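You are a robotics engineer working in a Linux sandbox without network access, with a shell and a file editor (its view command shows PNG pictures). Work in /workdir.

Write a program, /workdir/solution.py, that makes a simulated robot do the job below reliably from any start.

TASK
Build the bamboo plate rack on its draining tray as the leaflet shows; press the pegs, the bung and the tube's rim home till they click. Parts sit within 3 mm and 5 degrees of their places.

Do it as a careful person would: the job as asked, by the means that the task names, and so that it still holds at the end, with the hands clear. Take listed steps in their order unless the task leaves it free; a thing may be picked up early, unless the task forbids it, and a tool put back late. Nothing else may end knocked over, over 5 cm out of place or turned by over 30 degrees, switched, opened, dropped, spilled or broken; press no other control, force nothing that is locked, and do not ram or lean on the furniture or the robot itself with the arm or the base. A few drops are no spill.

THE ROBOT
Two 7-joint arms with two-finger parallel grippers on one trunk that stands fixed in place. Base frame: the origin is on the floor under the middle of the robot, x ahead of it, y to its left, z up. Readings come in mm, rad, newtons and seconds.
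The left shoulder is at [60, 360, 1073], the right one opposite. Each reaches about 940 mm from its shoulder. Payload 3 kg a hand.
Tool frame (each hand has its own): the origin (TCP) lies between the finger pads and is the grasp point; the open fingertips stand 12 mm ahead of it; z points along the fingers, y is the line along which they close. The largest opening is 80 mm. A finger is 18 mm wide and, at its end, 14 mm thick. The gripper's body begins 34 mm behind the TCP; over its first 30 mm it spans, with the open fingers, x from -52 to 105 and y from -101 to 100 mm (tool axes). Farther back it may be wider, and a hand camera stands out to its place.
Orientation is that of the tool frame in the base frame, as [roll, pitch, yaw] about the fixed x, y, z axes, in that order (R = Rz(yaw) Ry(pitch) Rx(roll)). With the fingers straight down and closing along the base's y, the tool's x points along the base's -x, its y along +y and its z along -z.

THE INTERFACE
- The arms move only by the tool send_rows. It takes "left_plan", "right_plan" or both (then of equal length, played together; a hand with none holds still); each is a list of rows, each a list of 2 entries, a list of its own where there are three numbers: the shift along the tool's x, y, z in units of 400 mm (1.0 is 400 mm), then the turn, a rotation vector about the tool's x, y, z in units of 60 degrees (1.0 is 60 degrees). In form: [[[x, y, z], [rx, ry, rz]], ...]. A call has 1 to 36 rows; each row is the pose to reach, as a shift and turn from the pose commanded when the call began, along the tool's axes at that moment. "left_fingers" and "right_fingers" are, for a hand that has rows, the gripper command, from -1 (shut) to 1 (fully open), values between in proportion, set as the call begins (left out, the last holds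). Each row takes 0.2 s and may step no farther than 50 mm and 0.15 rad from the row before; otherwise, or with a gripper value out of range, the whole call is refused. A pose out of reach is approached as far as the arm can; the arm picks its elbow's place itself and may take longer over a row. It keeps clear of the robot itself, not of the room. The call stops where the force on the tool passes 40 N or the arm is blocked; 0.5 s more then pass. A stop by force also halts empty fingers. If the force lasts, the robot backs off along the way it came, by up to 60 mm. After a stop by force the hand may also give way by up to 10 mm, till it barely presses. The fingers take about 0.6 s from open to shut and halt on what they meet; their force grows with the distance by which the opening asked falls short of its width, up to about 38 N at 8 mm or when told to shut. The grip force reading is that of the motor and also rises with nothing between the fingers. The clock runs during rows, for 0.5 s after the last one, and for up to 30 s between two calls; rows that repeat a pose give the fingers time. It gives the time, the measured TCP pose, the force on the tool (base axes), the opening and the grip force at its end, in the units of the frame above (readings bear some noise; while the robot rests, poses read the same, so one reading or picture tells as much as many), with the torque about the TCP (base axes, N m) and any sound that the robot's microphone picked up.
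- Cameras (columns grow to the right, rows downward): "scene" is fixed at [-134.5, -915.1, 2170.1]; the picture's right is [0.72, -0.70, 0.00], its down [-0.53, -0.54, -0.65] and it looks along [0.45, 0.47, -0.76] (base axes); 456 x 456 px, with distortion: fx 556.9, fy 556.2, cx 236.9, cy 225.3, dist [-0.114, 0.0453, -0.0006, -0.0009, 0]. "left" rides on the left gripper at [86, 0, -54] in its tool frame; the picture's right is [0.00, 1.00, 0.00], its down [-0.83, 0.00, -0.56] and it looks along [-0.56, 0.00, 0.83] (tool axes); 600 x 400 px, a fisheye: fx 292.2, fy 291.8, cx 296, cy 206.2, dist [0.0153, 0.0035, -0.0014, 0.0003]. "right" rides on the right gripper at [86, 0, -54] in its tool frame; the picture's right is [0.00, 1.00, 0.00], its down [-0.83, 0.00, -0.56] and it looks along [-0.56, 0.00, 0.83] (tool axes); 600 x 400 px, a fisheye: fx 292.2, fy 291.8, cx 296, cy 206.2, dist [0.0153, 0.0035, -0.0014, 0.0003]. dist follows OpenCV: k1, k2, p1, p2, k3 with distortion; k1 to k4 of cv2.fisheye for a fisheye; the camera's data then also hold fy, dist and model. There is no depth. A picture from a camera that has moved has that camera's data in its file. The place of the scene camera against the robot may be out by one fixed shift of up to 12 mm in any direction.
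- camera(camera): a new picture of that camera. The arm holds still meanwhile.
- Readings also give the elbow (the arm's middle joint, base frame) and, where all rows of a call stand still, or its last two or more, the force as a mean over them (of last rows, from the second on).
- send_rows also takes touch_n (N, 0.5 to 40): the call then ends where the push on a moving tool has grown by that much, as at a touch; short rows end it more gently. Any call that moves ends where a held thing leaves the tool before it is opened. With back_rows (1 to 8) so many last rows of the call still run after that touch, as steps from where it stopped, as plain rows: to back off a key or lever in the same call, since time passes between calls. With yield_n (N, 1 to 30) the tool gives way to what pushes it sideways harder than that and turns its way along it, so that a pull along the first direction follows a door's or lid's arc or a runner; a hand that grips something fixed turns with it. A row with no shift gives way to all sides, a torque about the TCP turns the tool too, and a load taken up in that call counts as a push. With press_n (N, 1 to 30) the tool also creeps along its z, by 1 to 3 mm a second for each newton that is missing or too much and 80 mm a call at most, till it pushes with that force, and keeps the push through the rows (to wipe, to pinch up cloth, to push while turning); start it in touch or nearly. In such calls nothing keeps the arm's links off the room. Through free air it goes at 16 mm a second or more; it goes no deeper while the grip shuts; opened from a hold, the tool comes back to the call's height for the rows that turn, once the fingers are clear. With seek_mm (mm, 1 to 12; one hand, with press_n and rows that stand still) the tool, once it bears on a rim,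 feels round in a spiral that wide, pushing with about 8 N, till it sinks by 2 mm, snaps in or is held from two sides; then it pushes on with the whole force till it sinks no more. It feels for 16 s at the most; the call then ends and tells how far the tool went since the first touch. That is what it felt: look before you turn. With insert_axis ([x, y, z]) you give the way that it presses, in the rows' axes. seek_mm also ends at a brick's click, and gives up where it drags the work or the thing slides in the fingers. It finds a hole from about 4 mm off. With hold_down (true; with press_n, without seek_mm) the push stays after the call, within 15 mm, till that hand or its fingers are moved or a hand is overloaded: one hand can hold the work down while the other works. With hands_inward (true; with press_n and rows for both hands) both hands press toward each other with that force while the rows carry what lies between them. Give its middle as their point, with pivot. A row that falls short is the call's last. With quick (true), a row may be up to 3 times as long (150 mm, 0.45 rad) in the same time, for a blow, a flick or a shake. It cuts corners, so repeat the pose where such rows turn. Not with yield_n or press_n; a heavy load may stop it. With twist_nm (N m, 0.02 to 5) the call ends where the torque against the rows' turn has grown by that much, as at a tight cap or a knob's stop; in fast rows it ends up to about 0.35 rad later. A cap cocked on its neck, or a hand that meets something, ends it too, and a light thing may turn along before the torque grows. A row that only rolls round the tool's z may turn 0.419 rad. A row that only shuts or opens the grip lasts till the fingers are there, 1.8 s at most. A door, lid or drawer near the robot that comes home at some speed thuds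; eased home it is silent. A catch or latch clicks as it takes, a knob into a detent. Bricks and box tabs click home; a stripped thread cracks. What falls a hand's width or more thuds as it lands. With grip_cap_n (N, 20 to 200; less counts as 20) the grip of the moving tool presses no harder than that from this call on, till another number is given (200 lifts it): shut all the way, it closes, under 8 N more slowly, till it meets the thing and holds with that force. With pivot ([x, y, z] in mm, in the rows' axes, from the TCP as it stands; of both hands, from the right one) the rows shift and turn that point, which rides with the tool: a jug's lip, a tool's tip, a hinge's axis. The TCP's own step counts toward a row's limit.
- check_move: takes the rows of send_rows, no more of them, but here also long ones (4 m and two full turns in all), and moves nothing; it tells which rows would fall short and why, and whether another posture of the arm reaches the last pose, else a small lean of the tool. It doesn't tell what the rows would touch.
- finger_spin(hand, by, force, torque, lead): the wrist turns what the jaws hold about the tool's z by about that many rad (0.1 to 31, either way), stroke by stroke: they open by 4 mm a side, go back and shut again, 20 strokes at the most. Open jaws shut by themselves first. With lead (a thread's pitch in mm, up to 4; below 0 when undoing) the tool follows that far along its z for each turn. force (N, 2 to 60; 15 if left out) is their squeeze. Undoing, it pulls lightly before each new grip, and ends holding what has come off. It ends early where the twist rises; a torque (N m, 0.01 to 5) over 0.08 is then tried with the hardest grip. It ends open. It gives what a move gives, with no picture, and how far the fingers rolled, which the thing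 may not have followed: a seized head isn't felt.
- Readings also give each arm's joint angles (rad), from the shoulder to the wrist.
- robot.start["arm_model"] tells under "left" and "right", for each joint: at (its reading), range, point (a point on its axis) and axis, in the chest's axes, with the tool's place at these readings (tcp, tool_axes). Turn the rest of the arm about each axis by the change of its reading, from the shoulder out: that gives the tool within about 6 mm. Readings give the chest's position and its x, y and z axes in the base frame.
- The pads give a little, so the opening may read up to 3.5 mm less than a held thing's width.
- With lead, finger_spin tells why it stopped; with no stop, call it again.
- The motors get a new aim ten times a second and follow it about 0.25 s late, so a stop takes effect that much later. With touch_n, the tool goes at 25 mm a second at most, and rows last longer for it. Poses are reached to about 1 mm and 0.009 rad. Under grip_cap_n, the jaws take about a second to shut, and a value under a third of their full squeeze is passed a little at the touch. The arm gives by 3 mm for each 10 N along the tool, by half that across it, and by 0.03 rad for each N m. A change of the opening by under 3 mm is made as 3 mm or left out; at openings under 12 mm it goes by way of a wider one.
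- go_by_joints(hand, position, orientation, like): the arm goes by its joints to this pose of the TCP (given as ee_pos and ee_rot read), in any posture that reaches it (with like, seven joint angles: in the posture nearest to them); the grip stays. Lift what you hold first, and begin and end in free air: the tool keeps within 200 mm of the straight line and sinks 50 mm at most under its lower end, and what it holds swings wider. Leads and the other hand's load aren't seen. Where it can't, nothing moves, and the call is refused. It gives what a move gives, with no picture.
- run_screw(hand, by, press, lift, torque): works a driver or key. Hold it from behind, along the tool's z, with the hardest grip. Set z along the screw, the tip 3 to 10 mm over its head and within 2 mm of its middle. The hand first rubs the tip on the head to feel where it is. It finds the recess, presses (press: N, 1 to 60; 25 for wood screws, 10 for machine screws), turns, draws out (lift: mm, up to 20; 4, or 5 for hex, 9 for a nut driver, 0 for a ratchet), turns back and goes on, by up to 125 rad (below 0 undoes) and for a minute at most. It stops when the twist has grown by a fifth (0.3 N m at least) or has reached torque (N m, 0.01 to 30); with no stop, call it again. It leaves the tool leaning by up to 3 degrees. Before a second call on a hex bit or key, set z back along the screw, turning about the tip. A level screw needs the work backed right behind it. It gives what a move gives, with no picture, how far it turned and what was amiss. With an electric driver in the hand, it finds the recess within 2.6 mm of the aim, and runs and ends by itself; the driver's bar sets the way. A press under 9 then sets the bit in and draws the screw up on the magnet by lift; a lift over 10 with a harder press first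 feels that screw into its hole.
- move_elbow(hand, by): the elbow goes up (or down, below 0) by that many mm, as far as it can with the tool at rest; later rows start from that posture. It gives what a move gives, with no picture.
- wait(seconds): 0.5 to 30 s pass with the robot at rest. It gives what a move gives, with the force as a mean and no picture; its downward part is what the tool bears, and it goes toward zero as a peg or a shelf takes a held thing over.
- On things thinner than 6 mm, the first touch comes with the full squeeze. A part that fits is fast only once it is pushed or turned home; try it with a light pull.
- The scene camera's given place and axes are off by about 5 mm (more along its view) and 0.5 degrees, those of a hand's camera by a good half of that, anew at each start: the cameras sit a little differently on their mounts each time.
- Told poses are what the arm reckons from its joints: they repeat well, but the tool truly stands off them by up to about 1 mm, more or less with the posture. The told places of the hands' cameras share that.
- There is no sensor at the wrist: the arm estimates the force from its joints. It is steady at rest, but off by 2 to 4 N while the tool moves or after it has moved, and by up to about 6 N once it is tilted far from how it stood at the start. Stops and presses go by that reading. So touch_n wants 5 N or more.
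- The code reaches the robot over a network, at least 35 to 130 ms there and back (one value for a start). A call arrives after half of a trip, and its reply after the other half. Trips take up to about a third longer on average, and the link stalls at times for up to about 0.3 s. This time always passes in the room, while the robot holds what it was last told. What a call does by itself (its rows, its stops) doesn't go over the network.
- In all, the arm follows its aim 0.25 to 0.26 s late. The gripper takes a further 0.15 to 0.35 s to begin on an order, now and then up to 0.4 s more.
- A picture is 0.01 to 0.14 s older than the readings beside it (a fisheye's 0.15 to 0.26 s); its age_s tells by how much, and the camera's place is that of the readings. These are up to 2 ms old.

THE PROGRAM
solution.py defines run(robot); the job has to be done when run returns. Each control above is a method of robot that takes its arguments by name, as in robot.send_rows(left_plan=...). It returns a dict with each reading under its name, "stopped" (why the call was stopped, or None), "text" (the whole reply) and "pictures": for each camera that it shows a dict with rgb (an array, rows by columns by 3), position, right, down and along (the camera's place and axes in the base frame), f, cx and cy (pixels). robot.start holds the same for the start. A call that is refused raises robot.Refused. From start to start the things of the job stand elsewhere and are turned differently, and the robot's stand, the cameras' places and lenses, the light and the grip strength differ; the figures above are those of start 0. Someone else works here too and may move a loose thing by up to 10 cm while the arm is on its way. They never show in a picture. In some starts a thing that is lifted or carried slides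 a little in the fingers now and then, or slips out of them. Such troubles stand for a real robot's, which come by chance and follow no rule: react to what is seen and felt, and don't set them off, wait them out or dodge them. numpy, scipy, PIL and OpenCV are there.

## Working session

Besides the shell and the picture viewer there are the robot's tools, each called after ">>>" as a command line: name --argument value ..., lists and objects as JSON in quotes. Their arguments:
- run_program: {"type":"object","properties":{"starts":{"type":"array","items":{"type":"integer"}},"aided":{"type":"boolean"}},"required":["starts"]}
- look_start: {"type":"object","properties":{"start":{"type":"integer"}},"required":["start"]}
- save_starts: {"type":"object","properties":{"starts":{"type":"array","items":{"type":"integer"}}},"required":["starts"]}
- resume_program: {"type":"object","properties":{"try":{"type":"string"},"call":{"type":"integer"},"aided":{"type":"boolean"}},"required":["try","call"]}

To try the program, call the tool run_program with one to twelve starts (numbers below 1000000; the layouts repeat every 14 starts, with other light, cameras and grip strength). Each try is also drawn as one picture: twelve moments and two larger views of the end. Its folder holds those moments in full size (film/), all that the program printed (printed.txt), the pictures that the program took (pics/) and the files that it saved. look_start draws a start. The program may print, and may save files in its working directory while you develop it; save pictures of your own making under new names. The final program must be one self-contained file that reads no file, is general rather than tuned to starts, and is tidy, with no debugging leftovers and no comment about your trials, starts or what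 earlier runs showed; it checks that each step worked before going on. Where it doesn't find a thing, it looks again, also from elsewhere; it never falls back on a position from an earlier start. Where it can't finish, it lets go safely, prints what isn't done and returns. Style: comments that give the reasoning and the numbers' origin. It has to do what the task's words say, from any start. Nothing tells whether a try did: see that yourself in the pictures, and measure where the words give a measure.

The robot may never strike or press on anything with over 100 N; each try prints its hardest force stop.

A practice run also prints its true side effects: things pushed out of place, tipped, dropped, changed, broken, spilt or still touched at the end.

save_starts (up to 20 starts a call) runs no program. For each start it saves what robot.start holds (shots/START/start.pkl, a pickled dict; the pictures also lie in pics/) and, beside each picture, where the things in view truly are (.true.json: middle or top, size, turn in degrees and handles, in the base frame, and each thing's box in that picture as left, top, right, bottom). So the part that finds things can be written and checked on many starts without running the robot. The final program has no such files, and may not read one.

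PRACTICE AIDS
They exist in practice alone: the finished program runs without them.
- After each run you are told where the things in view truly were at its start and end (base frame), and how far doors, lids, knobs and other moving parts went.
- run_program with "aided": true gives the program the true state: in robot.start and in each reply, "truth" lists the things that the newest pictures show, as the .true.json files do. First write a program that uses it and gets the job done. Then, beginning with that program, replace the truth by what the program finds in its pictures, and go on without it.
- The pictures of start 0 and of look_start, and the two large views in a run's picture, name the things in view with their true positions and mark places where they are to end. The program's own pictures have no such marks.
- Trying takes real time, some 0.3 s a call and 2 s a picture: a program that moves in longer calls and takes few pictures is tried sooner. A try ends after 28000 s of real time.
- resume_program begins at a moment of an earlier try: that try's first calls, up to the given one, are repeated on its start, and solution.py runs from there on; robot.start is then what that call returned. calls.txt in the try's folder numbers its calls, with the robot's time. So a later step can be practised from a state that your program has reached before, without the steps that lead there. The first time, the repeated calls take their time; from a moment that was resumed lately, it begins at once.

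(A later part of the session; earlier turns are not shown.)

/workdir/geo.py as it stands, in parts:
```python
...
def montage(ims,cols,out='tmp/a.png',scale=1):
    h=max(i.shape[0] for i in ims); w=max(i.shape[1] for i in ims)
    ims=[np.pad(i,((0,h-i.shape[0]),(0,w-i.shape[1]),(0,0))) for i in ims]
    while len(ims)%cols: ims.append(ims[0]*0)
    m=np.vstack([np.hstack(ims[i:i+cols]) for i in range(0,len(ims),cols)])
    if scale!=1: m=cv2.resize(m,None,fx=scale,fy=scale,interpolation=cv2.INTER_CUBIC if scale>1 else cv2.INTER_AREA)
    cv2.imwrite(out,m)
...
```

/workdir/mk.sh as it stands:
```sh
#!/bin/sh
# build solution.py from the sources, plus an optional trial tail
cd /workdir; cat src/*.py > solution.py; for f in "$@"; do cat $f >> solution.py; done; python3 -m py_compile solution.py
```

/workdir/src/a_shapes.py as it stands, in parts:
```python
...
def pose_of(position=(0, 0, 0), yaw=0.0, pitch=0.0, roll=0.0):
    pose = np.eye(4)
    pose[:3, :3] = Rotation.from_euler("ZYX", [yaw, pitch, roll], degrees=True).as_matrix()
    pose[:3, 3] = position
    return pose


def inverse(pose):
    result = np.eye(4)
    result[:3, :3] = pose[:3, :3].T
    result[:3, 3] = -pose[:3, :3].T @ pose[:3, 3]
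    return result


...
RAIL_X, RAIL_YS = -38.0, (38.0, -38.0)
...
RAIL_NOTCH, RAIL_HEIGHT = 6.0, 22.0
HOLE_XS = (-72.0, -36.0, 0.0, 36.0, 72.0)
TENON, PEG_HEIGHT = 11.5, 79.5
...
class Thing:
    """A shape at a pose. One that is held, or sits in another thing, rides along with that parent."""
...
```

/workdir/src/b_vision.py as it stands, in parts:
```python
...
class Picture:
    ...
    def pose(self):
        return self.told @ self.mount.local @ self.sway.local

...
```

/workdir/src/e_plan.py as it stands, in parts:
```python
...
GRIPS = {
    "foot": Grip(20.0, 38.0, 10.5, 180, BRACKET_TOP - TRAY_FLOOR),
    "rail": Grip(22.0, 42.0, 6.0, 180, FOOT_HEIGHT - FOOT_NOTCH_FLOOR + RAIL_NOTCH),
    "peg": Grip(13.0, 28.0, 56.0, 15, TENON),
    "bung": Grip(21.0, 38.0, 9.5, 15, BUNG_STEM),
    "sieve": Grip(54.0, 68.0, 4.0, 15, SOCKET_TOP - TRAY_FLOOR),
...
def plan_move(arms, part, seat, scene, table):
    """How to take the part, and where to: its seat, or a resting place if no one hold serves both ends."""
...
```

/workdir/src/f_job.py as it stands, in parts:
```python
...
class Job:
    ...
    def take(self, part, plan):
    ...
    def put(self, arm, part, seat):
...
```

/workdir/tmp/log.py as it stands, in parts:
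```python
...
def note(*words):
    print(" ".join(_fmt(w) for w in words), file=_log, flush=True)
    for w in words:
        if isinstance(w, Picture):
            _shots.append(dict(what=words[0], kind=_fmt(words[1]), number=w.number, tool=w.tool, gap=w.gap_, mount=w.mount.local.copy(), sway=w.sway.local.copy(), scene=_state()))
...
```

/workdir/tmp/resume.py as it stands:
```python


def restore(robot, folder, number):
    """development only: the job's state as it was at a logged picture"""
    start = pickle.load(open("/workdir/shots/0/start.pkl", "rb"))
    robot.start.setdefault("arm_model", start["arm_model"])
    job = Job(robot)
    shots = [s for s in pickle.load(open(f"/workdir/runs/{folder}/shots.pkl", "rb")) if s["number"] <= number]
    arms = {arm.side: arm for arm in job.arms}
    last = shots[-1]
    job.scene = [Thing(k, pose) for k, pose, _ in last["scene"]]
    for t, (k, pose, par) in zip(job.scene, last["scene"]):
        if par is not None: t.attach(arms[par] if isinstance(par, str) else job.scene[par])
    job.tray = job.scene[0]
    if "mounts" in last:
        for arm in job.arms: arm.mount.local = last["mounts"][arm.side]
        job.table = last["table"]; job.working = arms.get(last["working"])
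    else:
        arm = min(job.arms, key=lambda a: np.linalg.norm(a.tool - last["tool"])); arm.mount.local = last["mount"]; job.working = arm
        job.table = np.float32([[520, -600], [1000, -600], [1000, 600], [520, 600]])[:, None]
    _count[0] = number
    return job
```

```bash
cd /workdir; cat geo.py | head -40; cat > tmp/t9.py <<'EOF'
from dev import *
fs=sorted(glob.glob('runs/002_start1/pics/0[0-9][0-9]_right.png'))[1:]
ims=[]
for f in fs[:9]:
    im=cv2.imread(f); cv2.putText(im,os.path.basename(f),(5,25),0,0.8,(0,0,255),2); ims.append(cv2.resize(im,None,fx=.6,fy=.6))
montage(ims,3)
EOF
./py tmp/t9.py
```

```text
import numpy as np, cv2, json, pickle
def load(png):
    d=json.load(open(png.replace('.png','.json')))
    for k in ('position','right','down','along','dist'): d[k]=np.array(d[k],float)
    d['rgb']=cv2.imread(png)[:,:,::-1].copy()
    return d
def axes(p):
    R=np.array([p['right'],p['down'],p['along']],float)
    u,s,vt=np.linalg.svd(R); return u@vt
def project(p,X):
    X=np.asarray(X,float); sh=X.shape[:-1]
    c=(X.reshape(-1,3)-p['position'])@axes(p).T
    k=p['dist']
    if p['model']=='fisheye':
        r=np.hypot(c[:,0],c[:,1]); t=np.arctan2(r,c[:,2]); t2=t*t
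        s=t*(1+t2*(k[0]+t2*(k[1]+t2*(k[2]+t2*k[3]))))/np.maximum(r,1e-9)
        x,y=c[:,0]*s,c[:,1]*s
    else:
        a,b=c[:,0]/c[:,2],c[:,1]/c[:,2]; r2=a*a+b*b
        g=1+r2*(k[0]+r2*(k[1]+r2*k[4]))
        x=a*g+2*k[2]*a*b+k[3]*(r2+2*a*a); y=b*g+k[2]*(r2+2*b*b)+2*k[3]*a*b
    return np.stack([p['f']*x+p['cx'],p['fy']*y+p['cy']],-1).reshape(sh+(2,))
def rays(p,uv):
    uv=np.asarray(uv,float).reshape(-1,2)
    K=np.array([[p['f'],0,p['cx']],[0,p['fy'],p['cy']],[0,0,1]])
    if p['model']=='fisheye':
        x=(uv[:,0]-p['cx'])/p['f']; y=(uv[:,1]-p['cy'])/p['fy']; td=np.hypot(x,y); t=td.copy(); k=p['dist']
        for _ in range(10):
            t2=t*t; t=td/(1+t2*(k[0]+t2*(k[1]+t2*(k[2]+t2*k[3]))))
        s=np.sin(t)/np.maximum(td,1e-9); c=np.stack([x*s,y*s,np.cos(t)],-1)
    else:
        n=cv2.undistortPoints(uv[:,None],K,np.array(p['dist']))[:,0]; c=np.c_[n,np.ones(len(n))]; c/=np.linalg.norm(c,axis=1)[:,None]
    return c@axes(p)
def onz(p,uv,z):
    d=rays(p,uv); return p['position']+d*((z-p['position'][2])/d[:,2])[:,None]
def ortho(p,z,x0,x1,y0,y1,res):
    """top view: up = +x, left = +y"""
    xs=np.arange(x1,x0,-res); ys=np.arange(y1,y0,-res)
    X,Y=np.meshgrid(xs,ys,indexing='ij')
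    uv=project(p,np.stack([X,Y,np.full_like(X,z)],-1)).astype(np.float32)Traceback (most recent call last):
  File "/workdir/tmp/t9.py", line 6, in <module>
    montage(ims,3)
    ~~~~~~~^^^^^^^
  File "/workdir/geo.py", line 55, in montage
    h=max(i.shape[0] for i in ims); w=max(i.shape[1] for i in ims)
ValueError: max() iterable argument is empty
```

View /workdir/tmp/a.png

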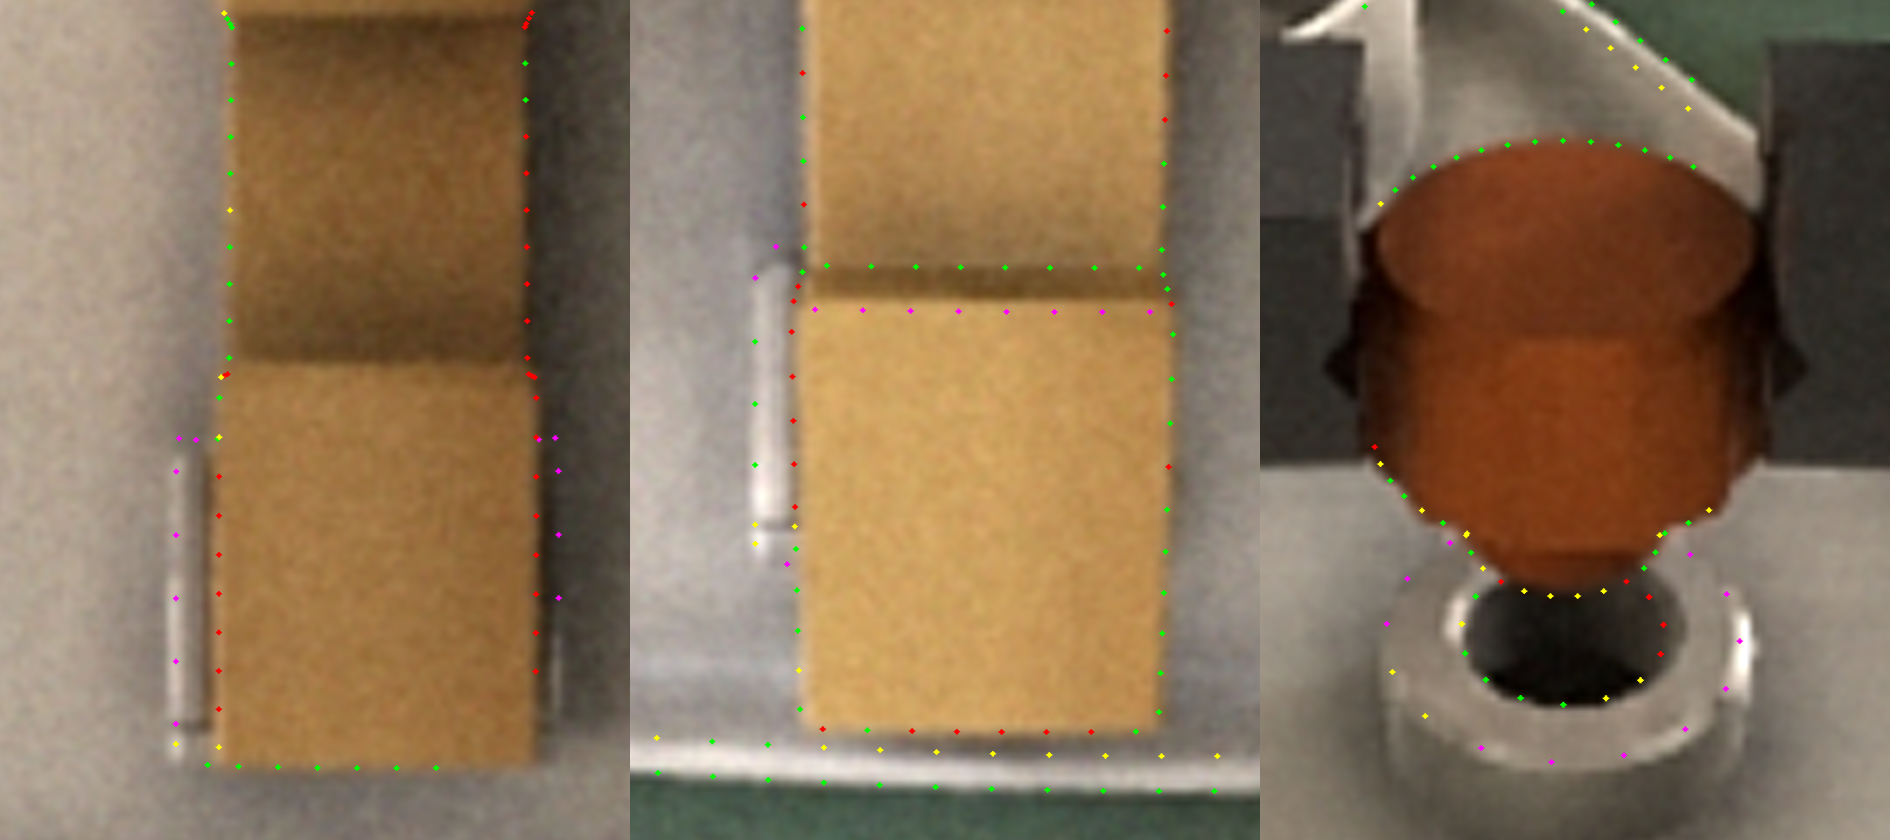

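```bash
cd /workdir; ls runs/002_start1/pics runs/003_start1/pics runs/004_start1/pics | tr '\n' ' ' | cut -c1-900; cat > tmp/t9.py <<'EOF'
from dev import *
fs=sorted(glob.glob('runs/002_start1/pics/*.png'))+sorted(glob.glob('runs/003_start1/pics/*.png'))
fs=[f for f in fs if '/000_' not in f]
ims=[]
for f in fs[:16]:
    im=cv2.imread(f); cv2.putText(im,f[5:8]+os.path.basename(f),(5,35),0,1.2,(0,0,255),3); ims.append(cv2.resize(im,(300,200)))
montage(ims,4)
EOF
./py tmp/t9.py
```

```text
runs/002_start1/pics: 000_left.json 000_left.png 000_right.json 000_right.png 000_scene.json 000_scene.png  runs/003_start1/pics: 000_left.json 000_left.png 000_right.json 000_right.png 000_scene.json 000_scene.png 006_right.json 006_right.png 008_right.json 008_right.png 010_right.json 010_right.png 013_right.json 013_right.png 015_right.json 015_right.png 017_right.json 017_right.png 019_right.json 019_right.png 022_right.json 022_right.png 024_right.json 024_right.png 026_right.json 026_right.png 030_right.json 030_right.png 032_right.json 032_right.png 036_right.json 036_right.png 039_left.json 039_left.png 042_left.json 042_left.png  runs/004_start1/pics: 000_left.json 000_left.png 000_right.json 000_right.png 000_scene.json 000_scene.png 004_left.json 004_left.png 006_left.json 006_left.png 008_left.json 008_left.png 011_left.json 011_left.png 013_left.json 013_left.png 018_left.js
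```

View /workdir/tmp/a.png

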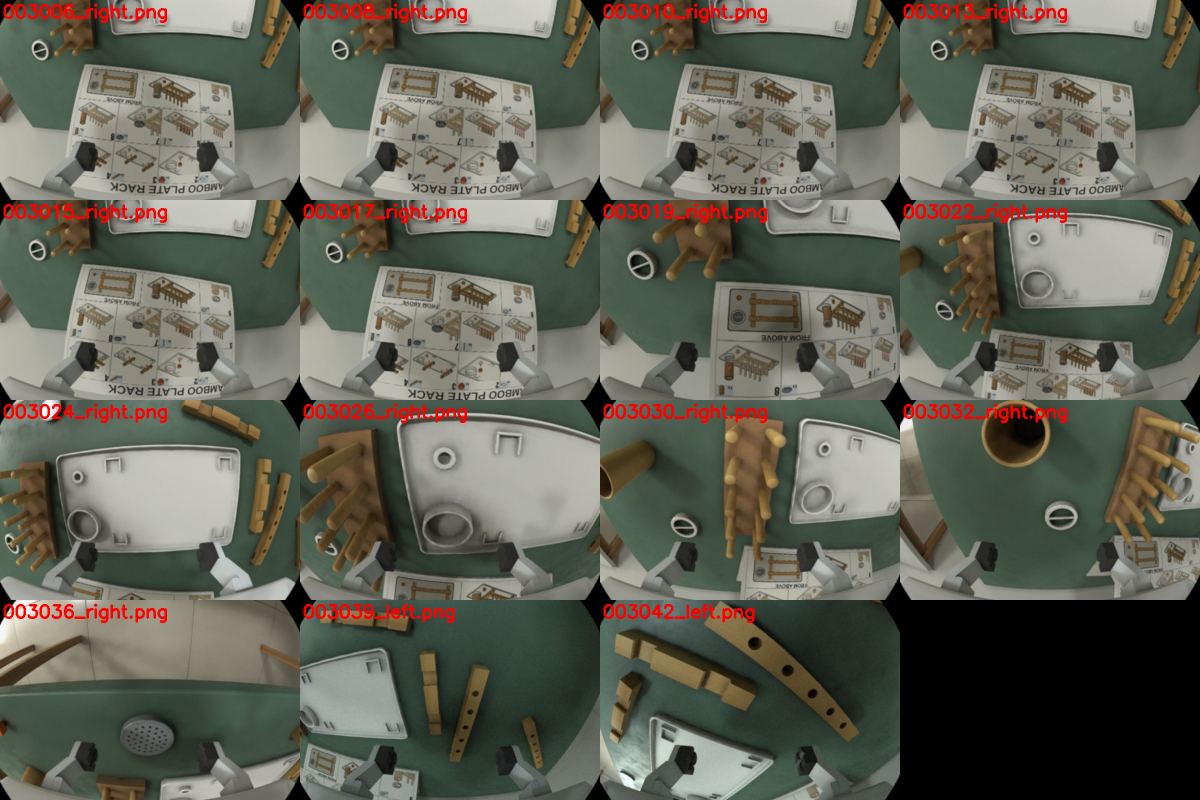

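```bash
cd /workdir; cat > tmp/t9.py <<'EOF'
from dev import *
im=cv2.imread('runs/003_start1/pics/013_right.png')[::-1,::-1]
c=im[10:290,120:480]
c=cv2.resize(c,None,fx=3.6,fy=3.6,interpolation=cv2.INTER_CUBIC)
cv2.imwrite('tmp/a.png',np.clip(c*1.5,0,255).astype(np.uint8))
EOF
./py tmp/t9.py
```

```text
(no output)
```

View /workdir/tmp/a.png

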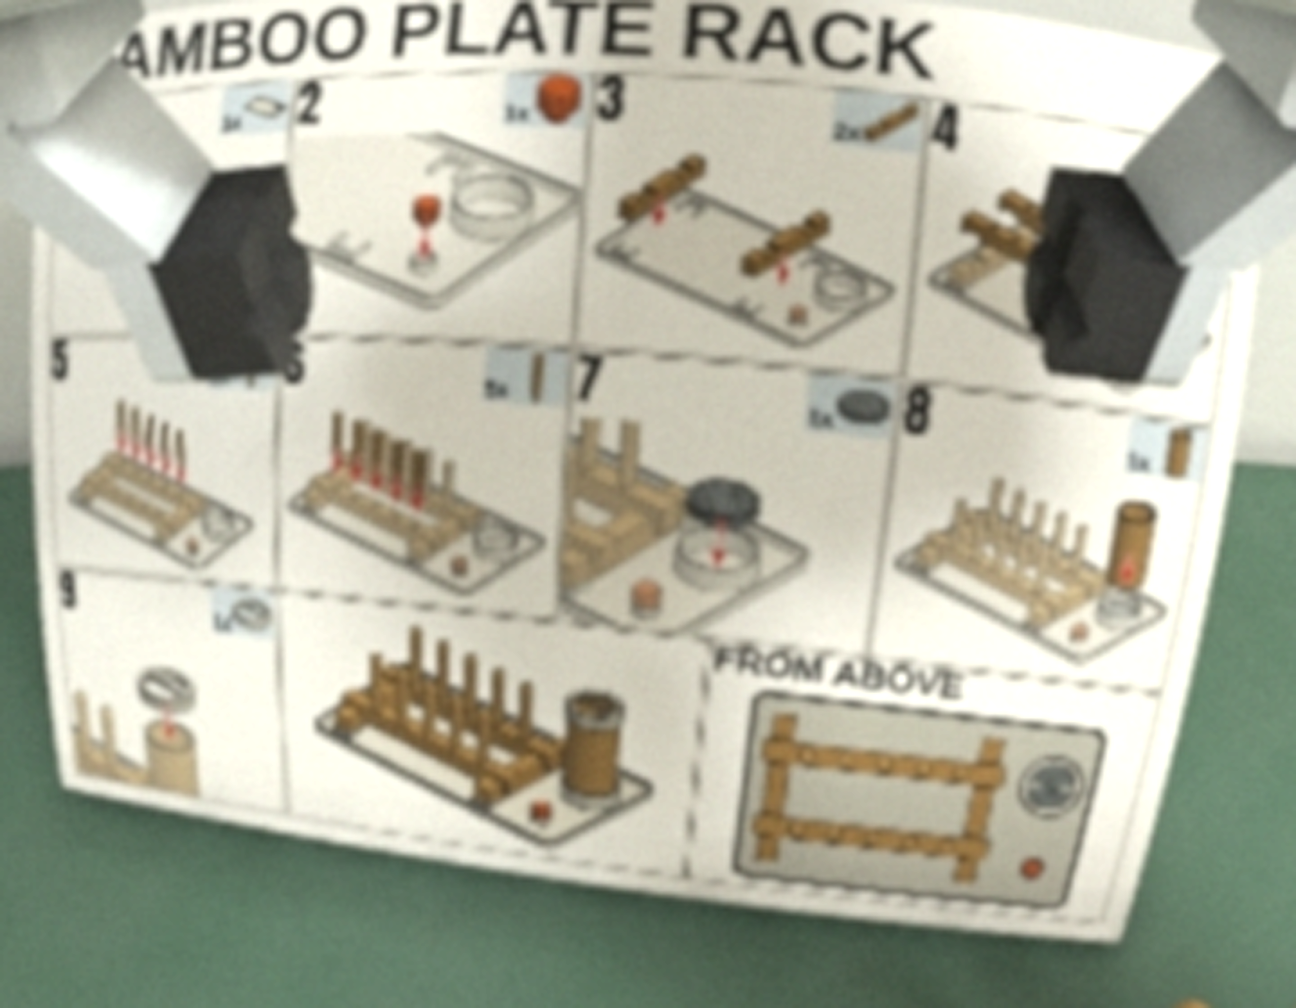

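```bash
cd /workdir; cat > tmp/exp2.py <<'EOF'


def _run(robot):
    job = restore(robot, "014_start1", 107)
    GRIPS["peg"] = GRIPS["peg"]._replace(opening=21)
    rails = [t for t in job.scene if t.kind == "rail"]
    rails.sort(key=lambda r: -r.local[1, 3])
    def peg_near(x, y): return min([t for t in job.scene if t.kind == "peg"], key=lambda t: np.hypot(t.pose[0, 3] - x, t.pose[1, 3] - y))
    def do(xy, rail, i):
        part = peg_near(*xy)
        local = inverse(rail.local) @ pose_of((RAIL_X + HOLE_XS[i], rail.local[1, 3], 0)); 
        seat = Thing("peg", rail.pose @ pose_of((36 * round(local[0, 3] / 36), 0, RAIL_HEIGHT - TENON)), parent=rail)
        note("=== peg from", xy, "to", seat.pose[:3, 3])
        for _ in range(3):
            plan, goal = plan_move(job.arms, part, seat, job.scene, job.table)
            note("plan", plan.cost)
            if job.take(part, plan): break
        job.put(plan.arm, part, seat)
    do((681, -355), rails[0], 0)
    do((812, -366), rails[0], 3)
    do((860, -326), rails[1], 0)
    do((728, -315), rails[1], 3)
EOF
./mk.sh tmp/log.py tmp/resume.py tmp/exp2.py
```

```text
(no output)
```

>>> resume_program --try "014_start1" --call 107

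```text
start 1: the program ran to its end; ended at 378 s after 64 calls; force stops 0; side effects: none; picture: runs/021_start1/film.png
truly, at the start (base frame, mm): draining tray middle [749.0, -100.0, 751.0], turned -88.0 degrees; rack foot middle [597.0, 28.0, 752.0], turned -105.0 degrees; rack rail middle [793.0, 184.0, 751.0], turned -8.0 degrees; rack foot middle [735.0, 126.0, 752.0], turned 2.0 degrees; rack rail middle [888.0, 377.0, 751.0], turned -147.0 degrees; drain sieve middle [562.0, -290.0, 744.0], turned -8.0 degrees; chopstick tube middle [705.0, -525.0, 792.0], turned -17.0 degrees; rack peg middle [684.0, -311.0, 784.0], turned -95.0 degrees; rack peg middle [728.0, -315.0, 784.0], turned -95.0 degrees; rack peg middle [772.0, -318.0, 784.0], turned -95.0 degrees; rack peg middle [816.0, -322.0, 784.0], turned -95.0 degrees; rack peg middle [860.0, -326.0, 784.0], turned -95.0 degrees; rack peg middle [681.0, -355.0, 784.0], turned -95.0 degrees; rack peg middle [725.0, -359.0, 784.0], turned -95.0 degrees; rack peg middle [769.0, -362.0, 784.0], turned -95.0 degrees; rack peg middle [812.0, -366.0, 784.0], turned -95.0 degrees
truly, at the end (base frame, mm): draining tray middle [752.0, -98.0, 751.0], turned -88.0 degrees; rack foot middle [747.0, 36.0, 756.0], turned -178.0 degrees; rack rail middle [789.0, -58.0, 765.0], turned -88.0 degrees; rack foot middle [755.0, -156.0, 756.0], turned 2.0 degrees; rack rail middle [713.0, -62.0, 765.0], turned 92.0 degrees; drain sieve middle [562.0, -290.0, 744.0], turned -8.0 degrees; chopstick tube middle [705.0, -525.0, 792.0], turned -17.0 degrees; rack peg middle [682.0, -313.0, 784.0], turned -95.0 degrees; rack peg middle [715.0, -96.0, 804.0], turned 2.0 degrees; rack peg middle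 [770.0, -320.0, 784.0], turned -95.0 degrees; rack peg middle [813.0, -324.0, 784.0], turned -95.0 degrees; rack peg middle [711.0, 10.0, 804.0], turned 63.0 degrees; rack peg middle [787.0, 14.0, 804.0], turned 92.0 degrees; rack peg middle [722.0, -361.0, 784.0], turned -95.0 degrees; rack peg middle [766.0, -364.0, 784.0], turned -95.0 degrees; rack peg middle [791.0, -94.0, 804.0], turned -88.0 degrees
```

```bash
cd /workdir; ./lg 021 200 | grep -v -E '^(refit|gripped|sight|ready|placed)'
```

```text
=== peg from (681 -355) to [784.59 13.87 763.49]
plan 0.06
 #120 t265.2 send r n15 {'touch_n': 7} p[782.5 13.6 839.3] F[0.1 1.6 1.5] gap12.2 row 14: TOUCH
lowered peg ([-0.41 0.42 5.21] [0.19 0.19 -0.12]) True
 #121 t269.6 send r n19 {'touch_n': 28} p[784. 14.4 833.3] F[-2.1 -3.1 24.7] gap12.2 heard: snap
pressed peg ([2.06 1.11 -0.79] [0.15 -0.57 -0.17]) (heard: snap)
=== peg from (812 -366) to [787.7 -93.52 763.48]
plan 0.00
 #135 t296.9 send r n15 {'touch_n': 7} p[793.1 -97.6 843.3] F[0.6 -0.9 1.6] gap12.2 row 6: TOUCH
lowered peg ([0.16 0.61 12.11] [0.27 -0.15 0.12]) True
 #136 t303.2 send r n4 {'seek_mm': 3, 'press_n': 10} p[792.9 -95.2 835.5] F[0.6 0. 1.9] gap12.2 the right tool went since the first touch: [-0.5, 2.1, -7.6] | row 4: it sank and bears again, or is hel
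sought peg ([0.47 -2.08 4.31] [0.03 -0.31 0.18])
 #137 t307.6 send r n19 {'touch_n': 28} p[794.7 -95.8 825.9] F[-2.3 -4.7 19.3] gap12.6 heard: snap
pressed peg ([-1.31 -1.14 -5.28] [0.27 -0.31 0.12]) (heard: snap)
=== peg from (860 -326) to [711.47 7.52 763.67]
plan 0.06
 #152 t338.8 send r n15 {'touch_n': 7} p[709.8 10.4 840.5] F[0.7 -0.3 1.7] gap12.2 row 11: TOUCH
lowered peg ([-0.26 0.02 6.55] [0.03 -0.05 0.06]) True
 #153 t343.1 send r n19 {'touch_n': 28} p[711.2 11.1 833. ] F[-3.3 -2.2 24.2] gap12.2 heard: snap
pressed peg ([0.77 1.64 -0.96] [0.34 -0.13 -0.06]) (heard: snap)
=== peg from (728 -315) to [714.5 -100.01 763.21]
plan 0.00
 #166 t366.3 send r n15 {'touch_n': 7} p[718.3 -94.1 842.2] F[1. -1.6 0.2] gap12.2 row 7: TOUCH
lowered peg ([-0.1 0.57 11.67] [-0.04 0.01 -0.24]) True
 #167 t370.1 send r n4 {'seek_mm': 3, 'press_n': 10} p[716.8 -94. 835.5] F[1.8 -1.1 1.8] gap12.2 the right tool went since the first touch: [-1.3, 0.1, -6.6] | row 4: it sank and bears again, or is he
sought peg ([0.01 -1.16 4.98] [-0.25 -0.2 -0.12])
 #168 t374.8 send r n19 {'touch_n': 28} p[719.2 -91.8 827.9] F[-0.3 -0.1 3.6] gap12.2 heard: snap | row 19: TOUCH
pressed peg ([-2.49 1.74 -2.65] [0.12 0.17 -0.18]) (heard: snap)
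```

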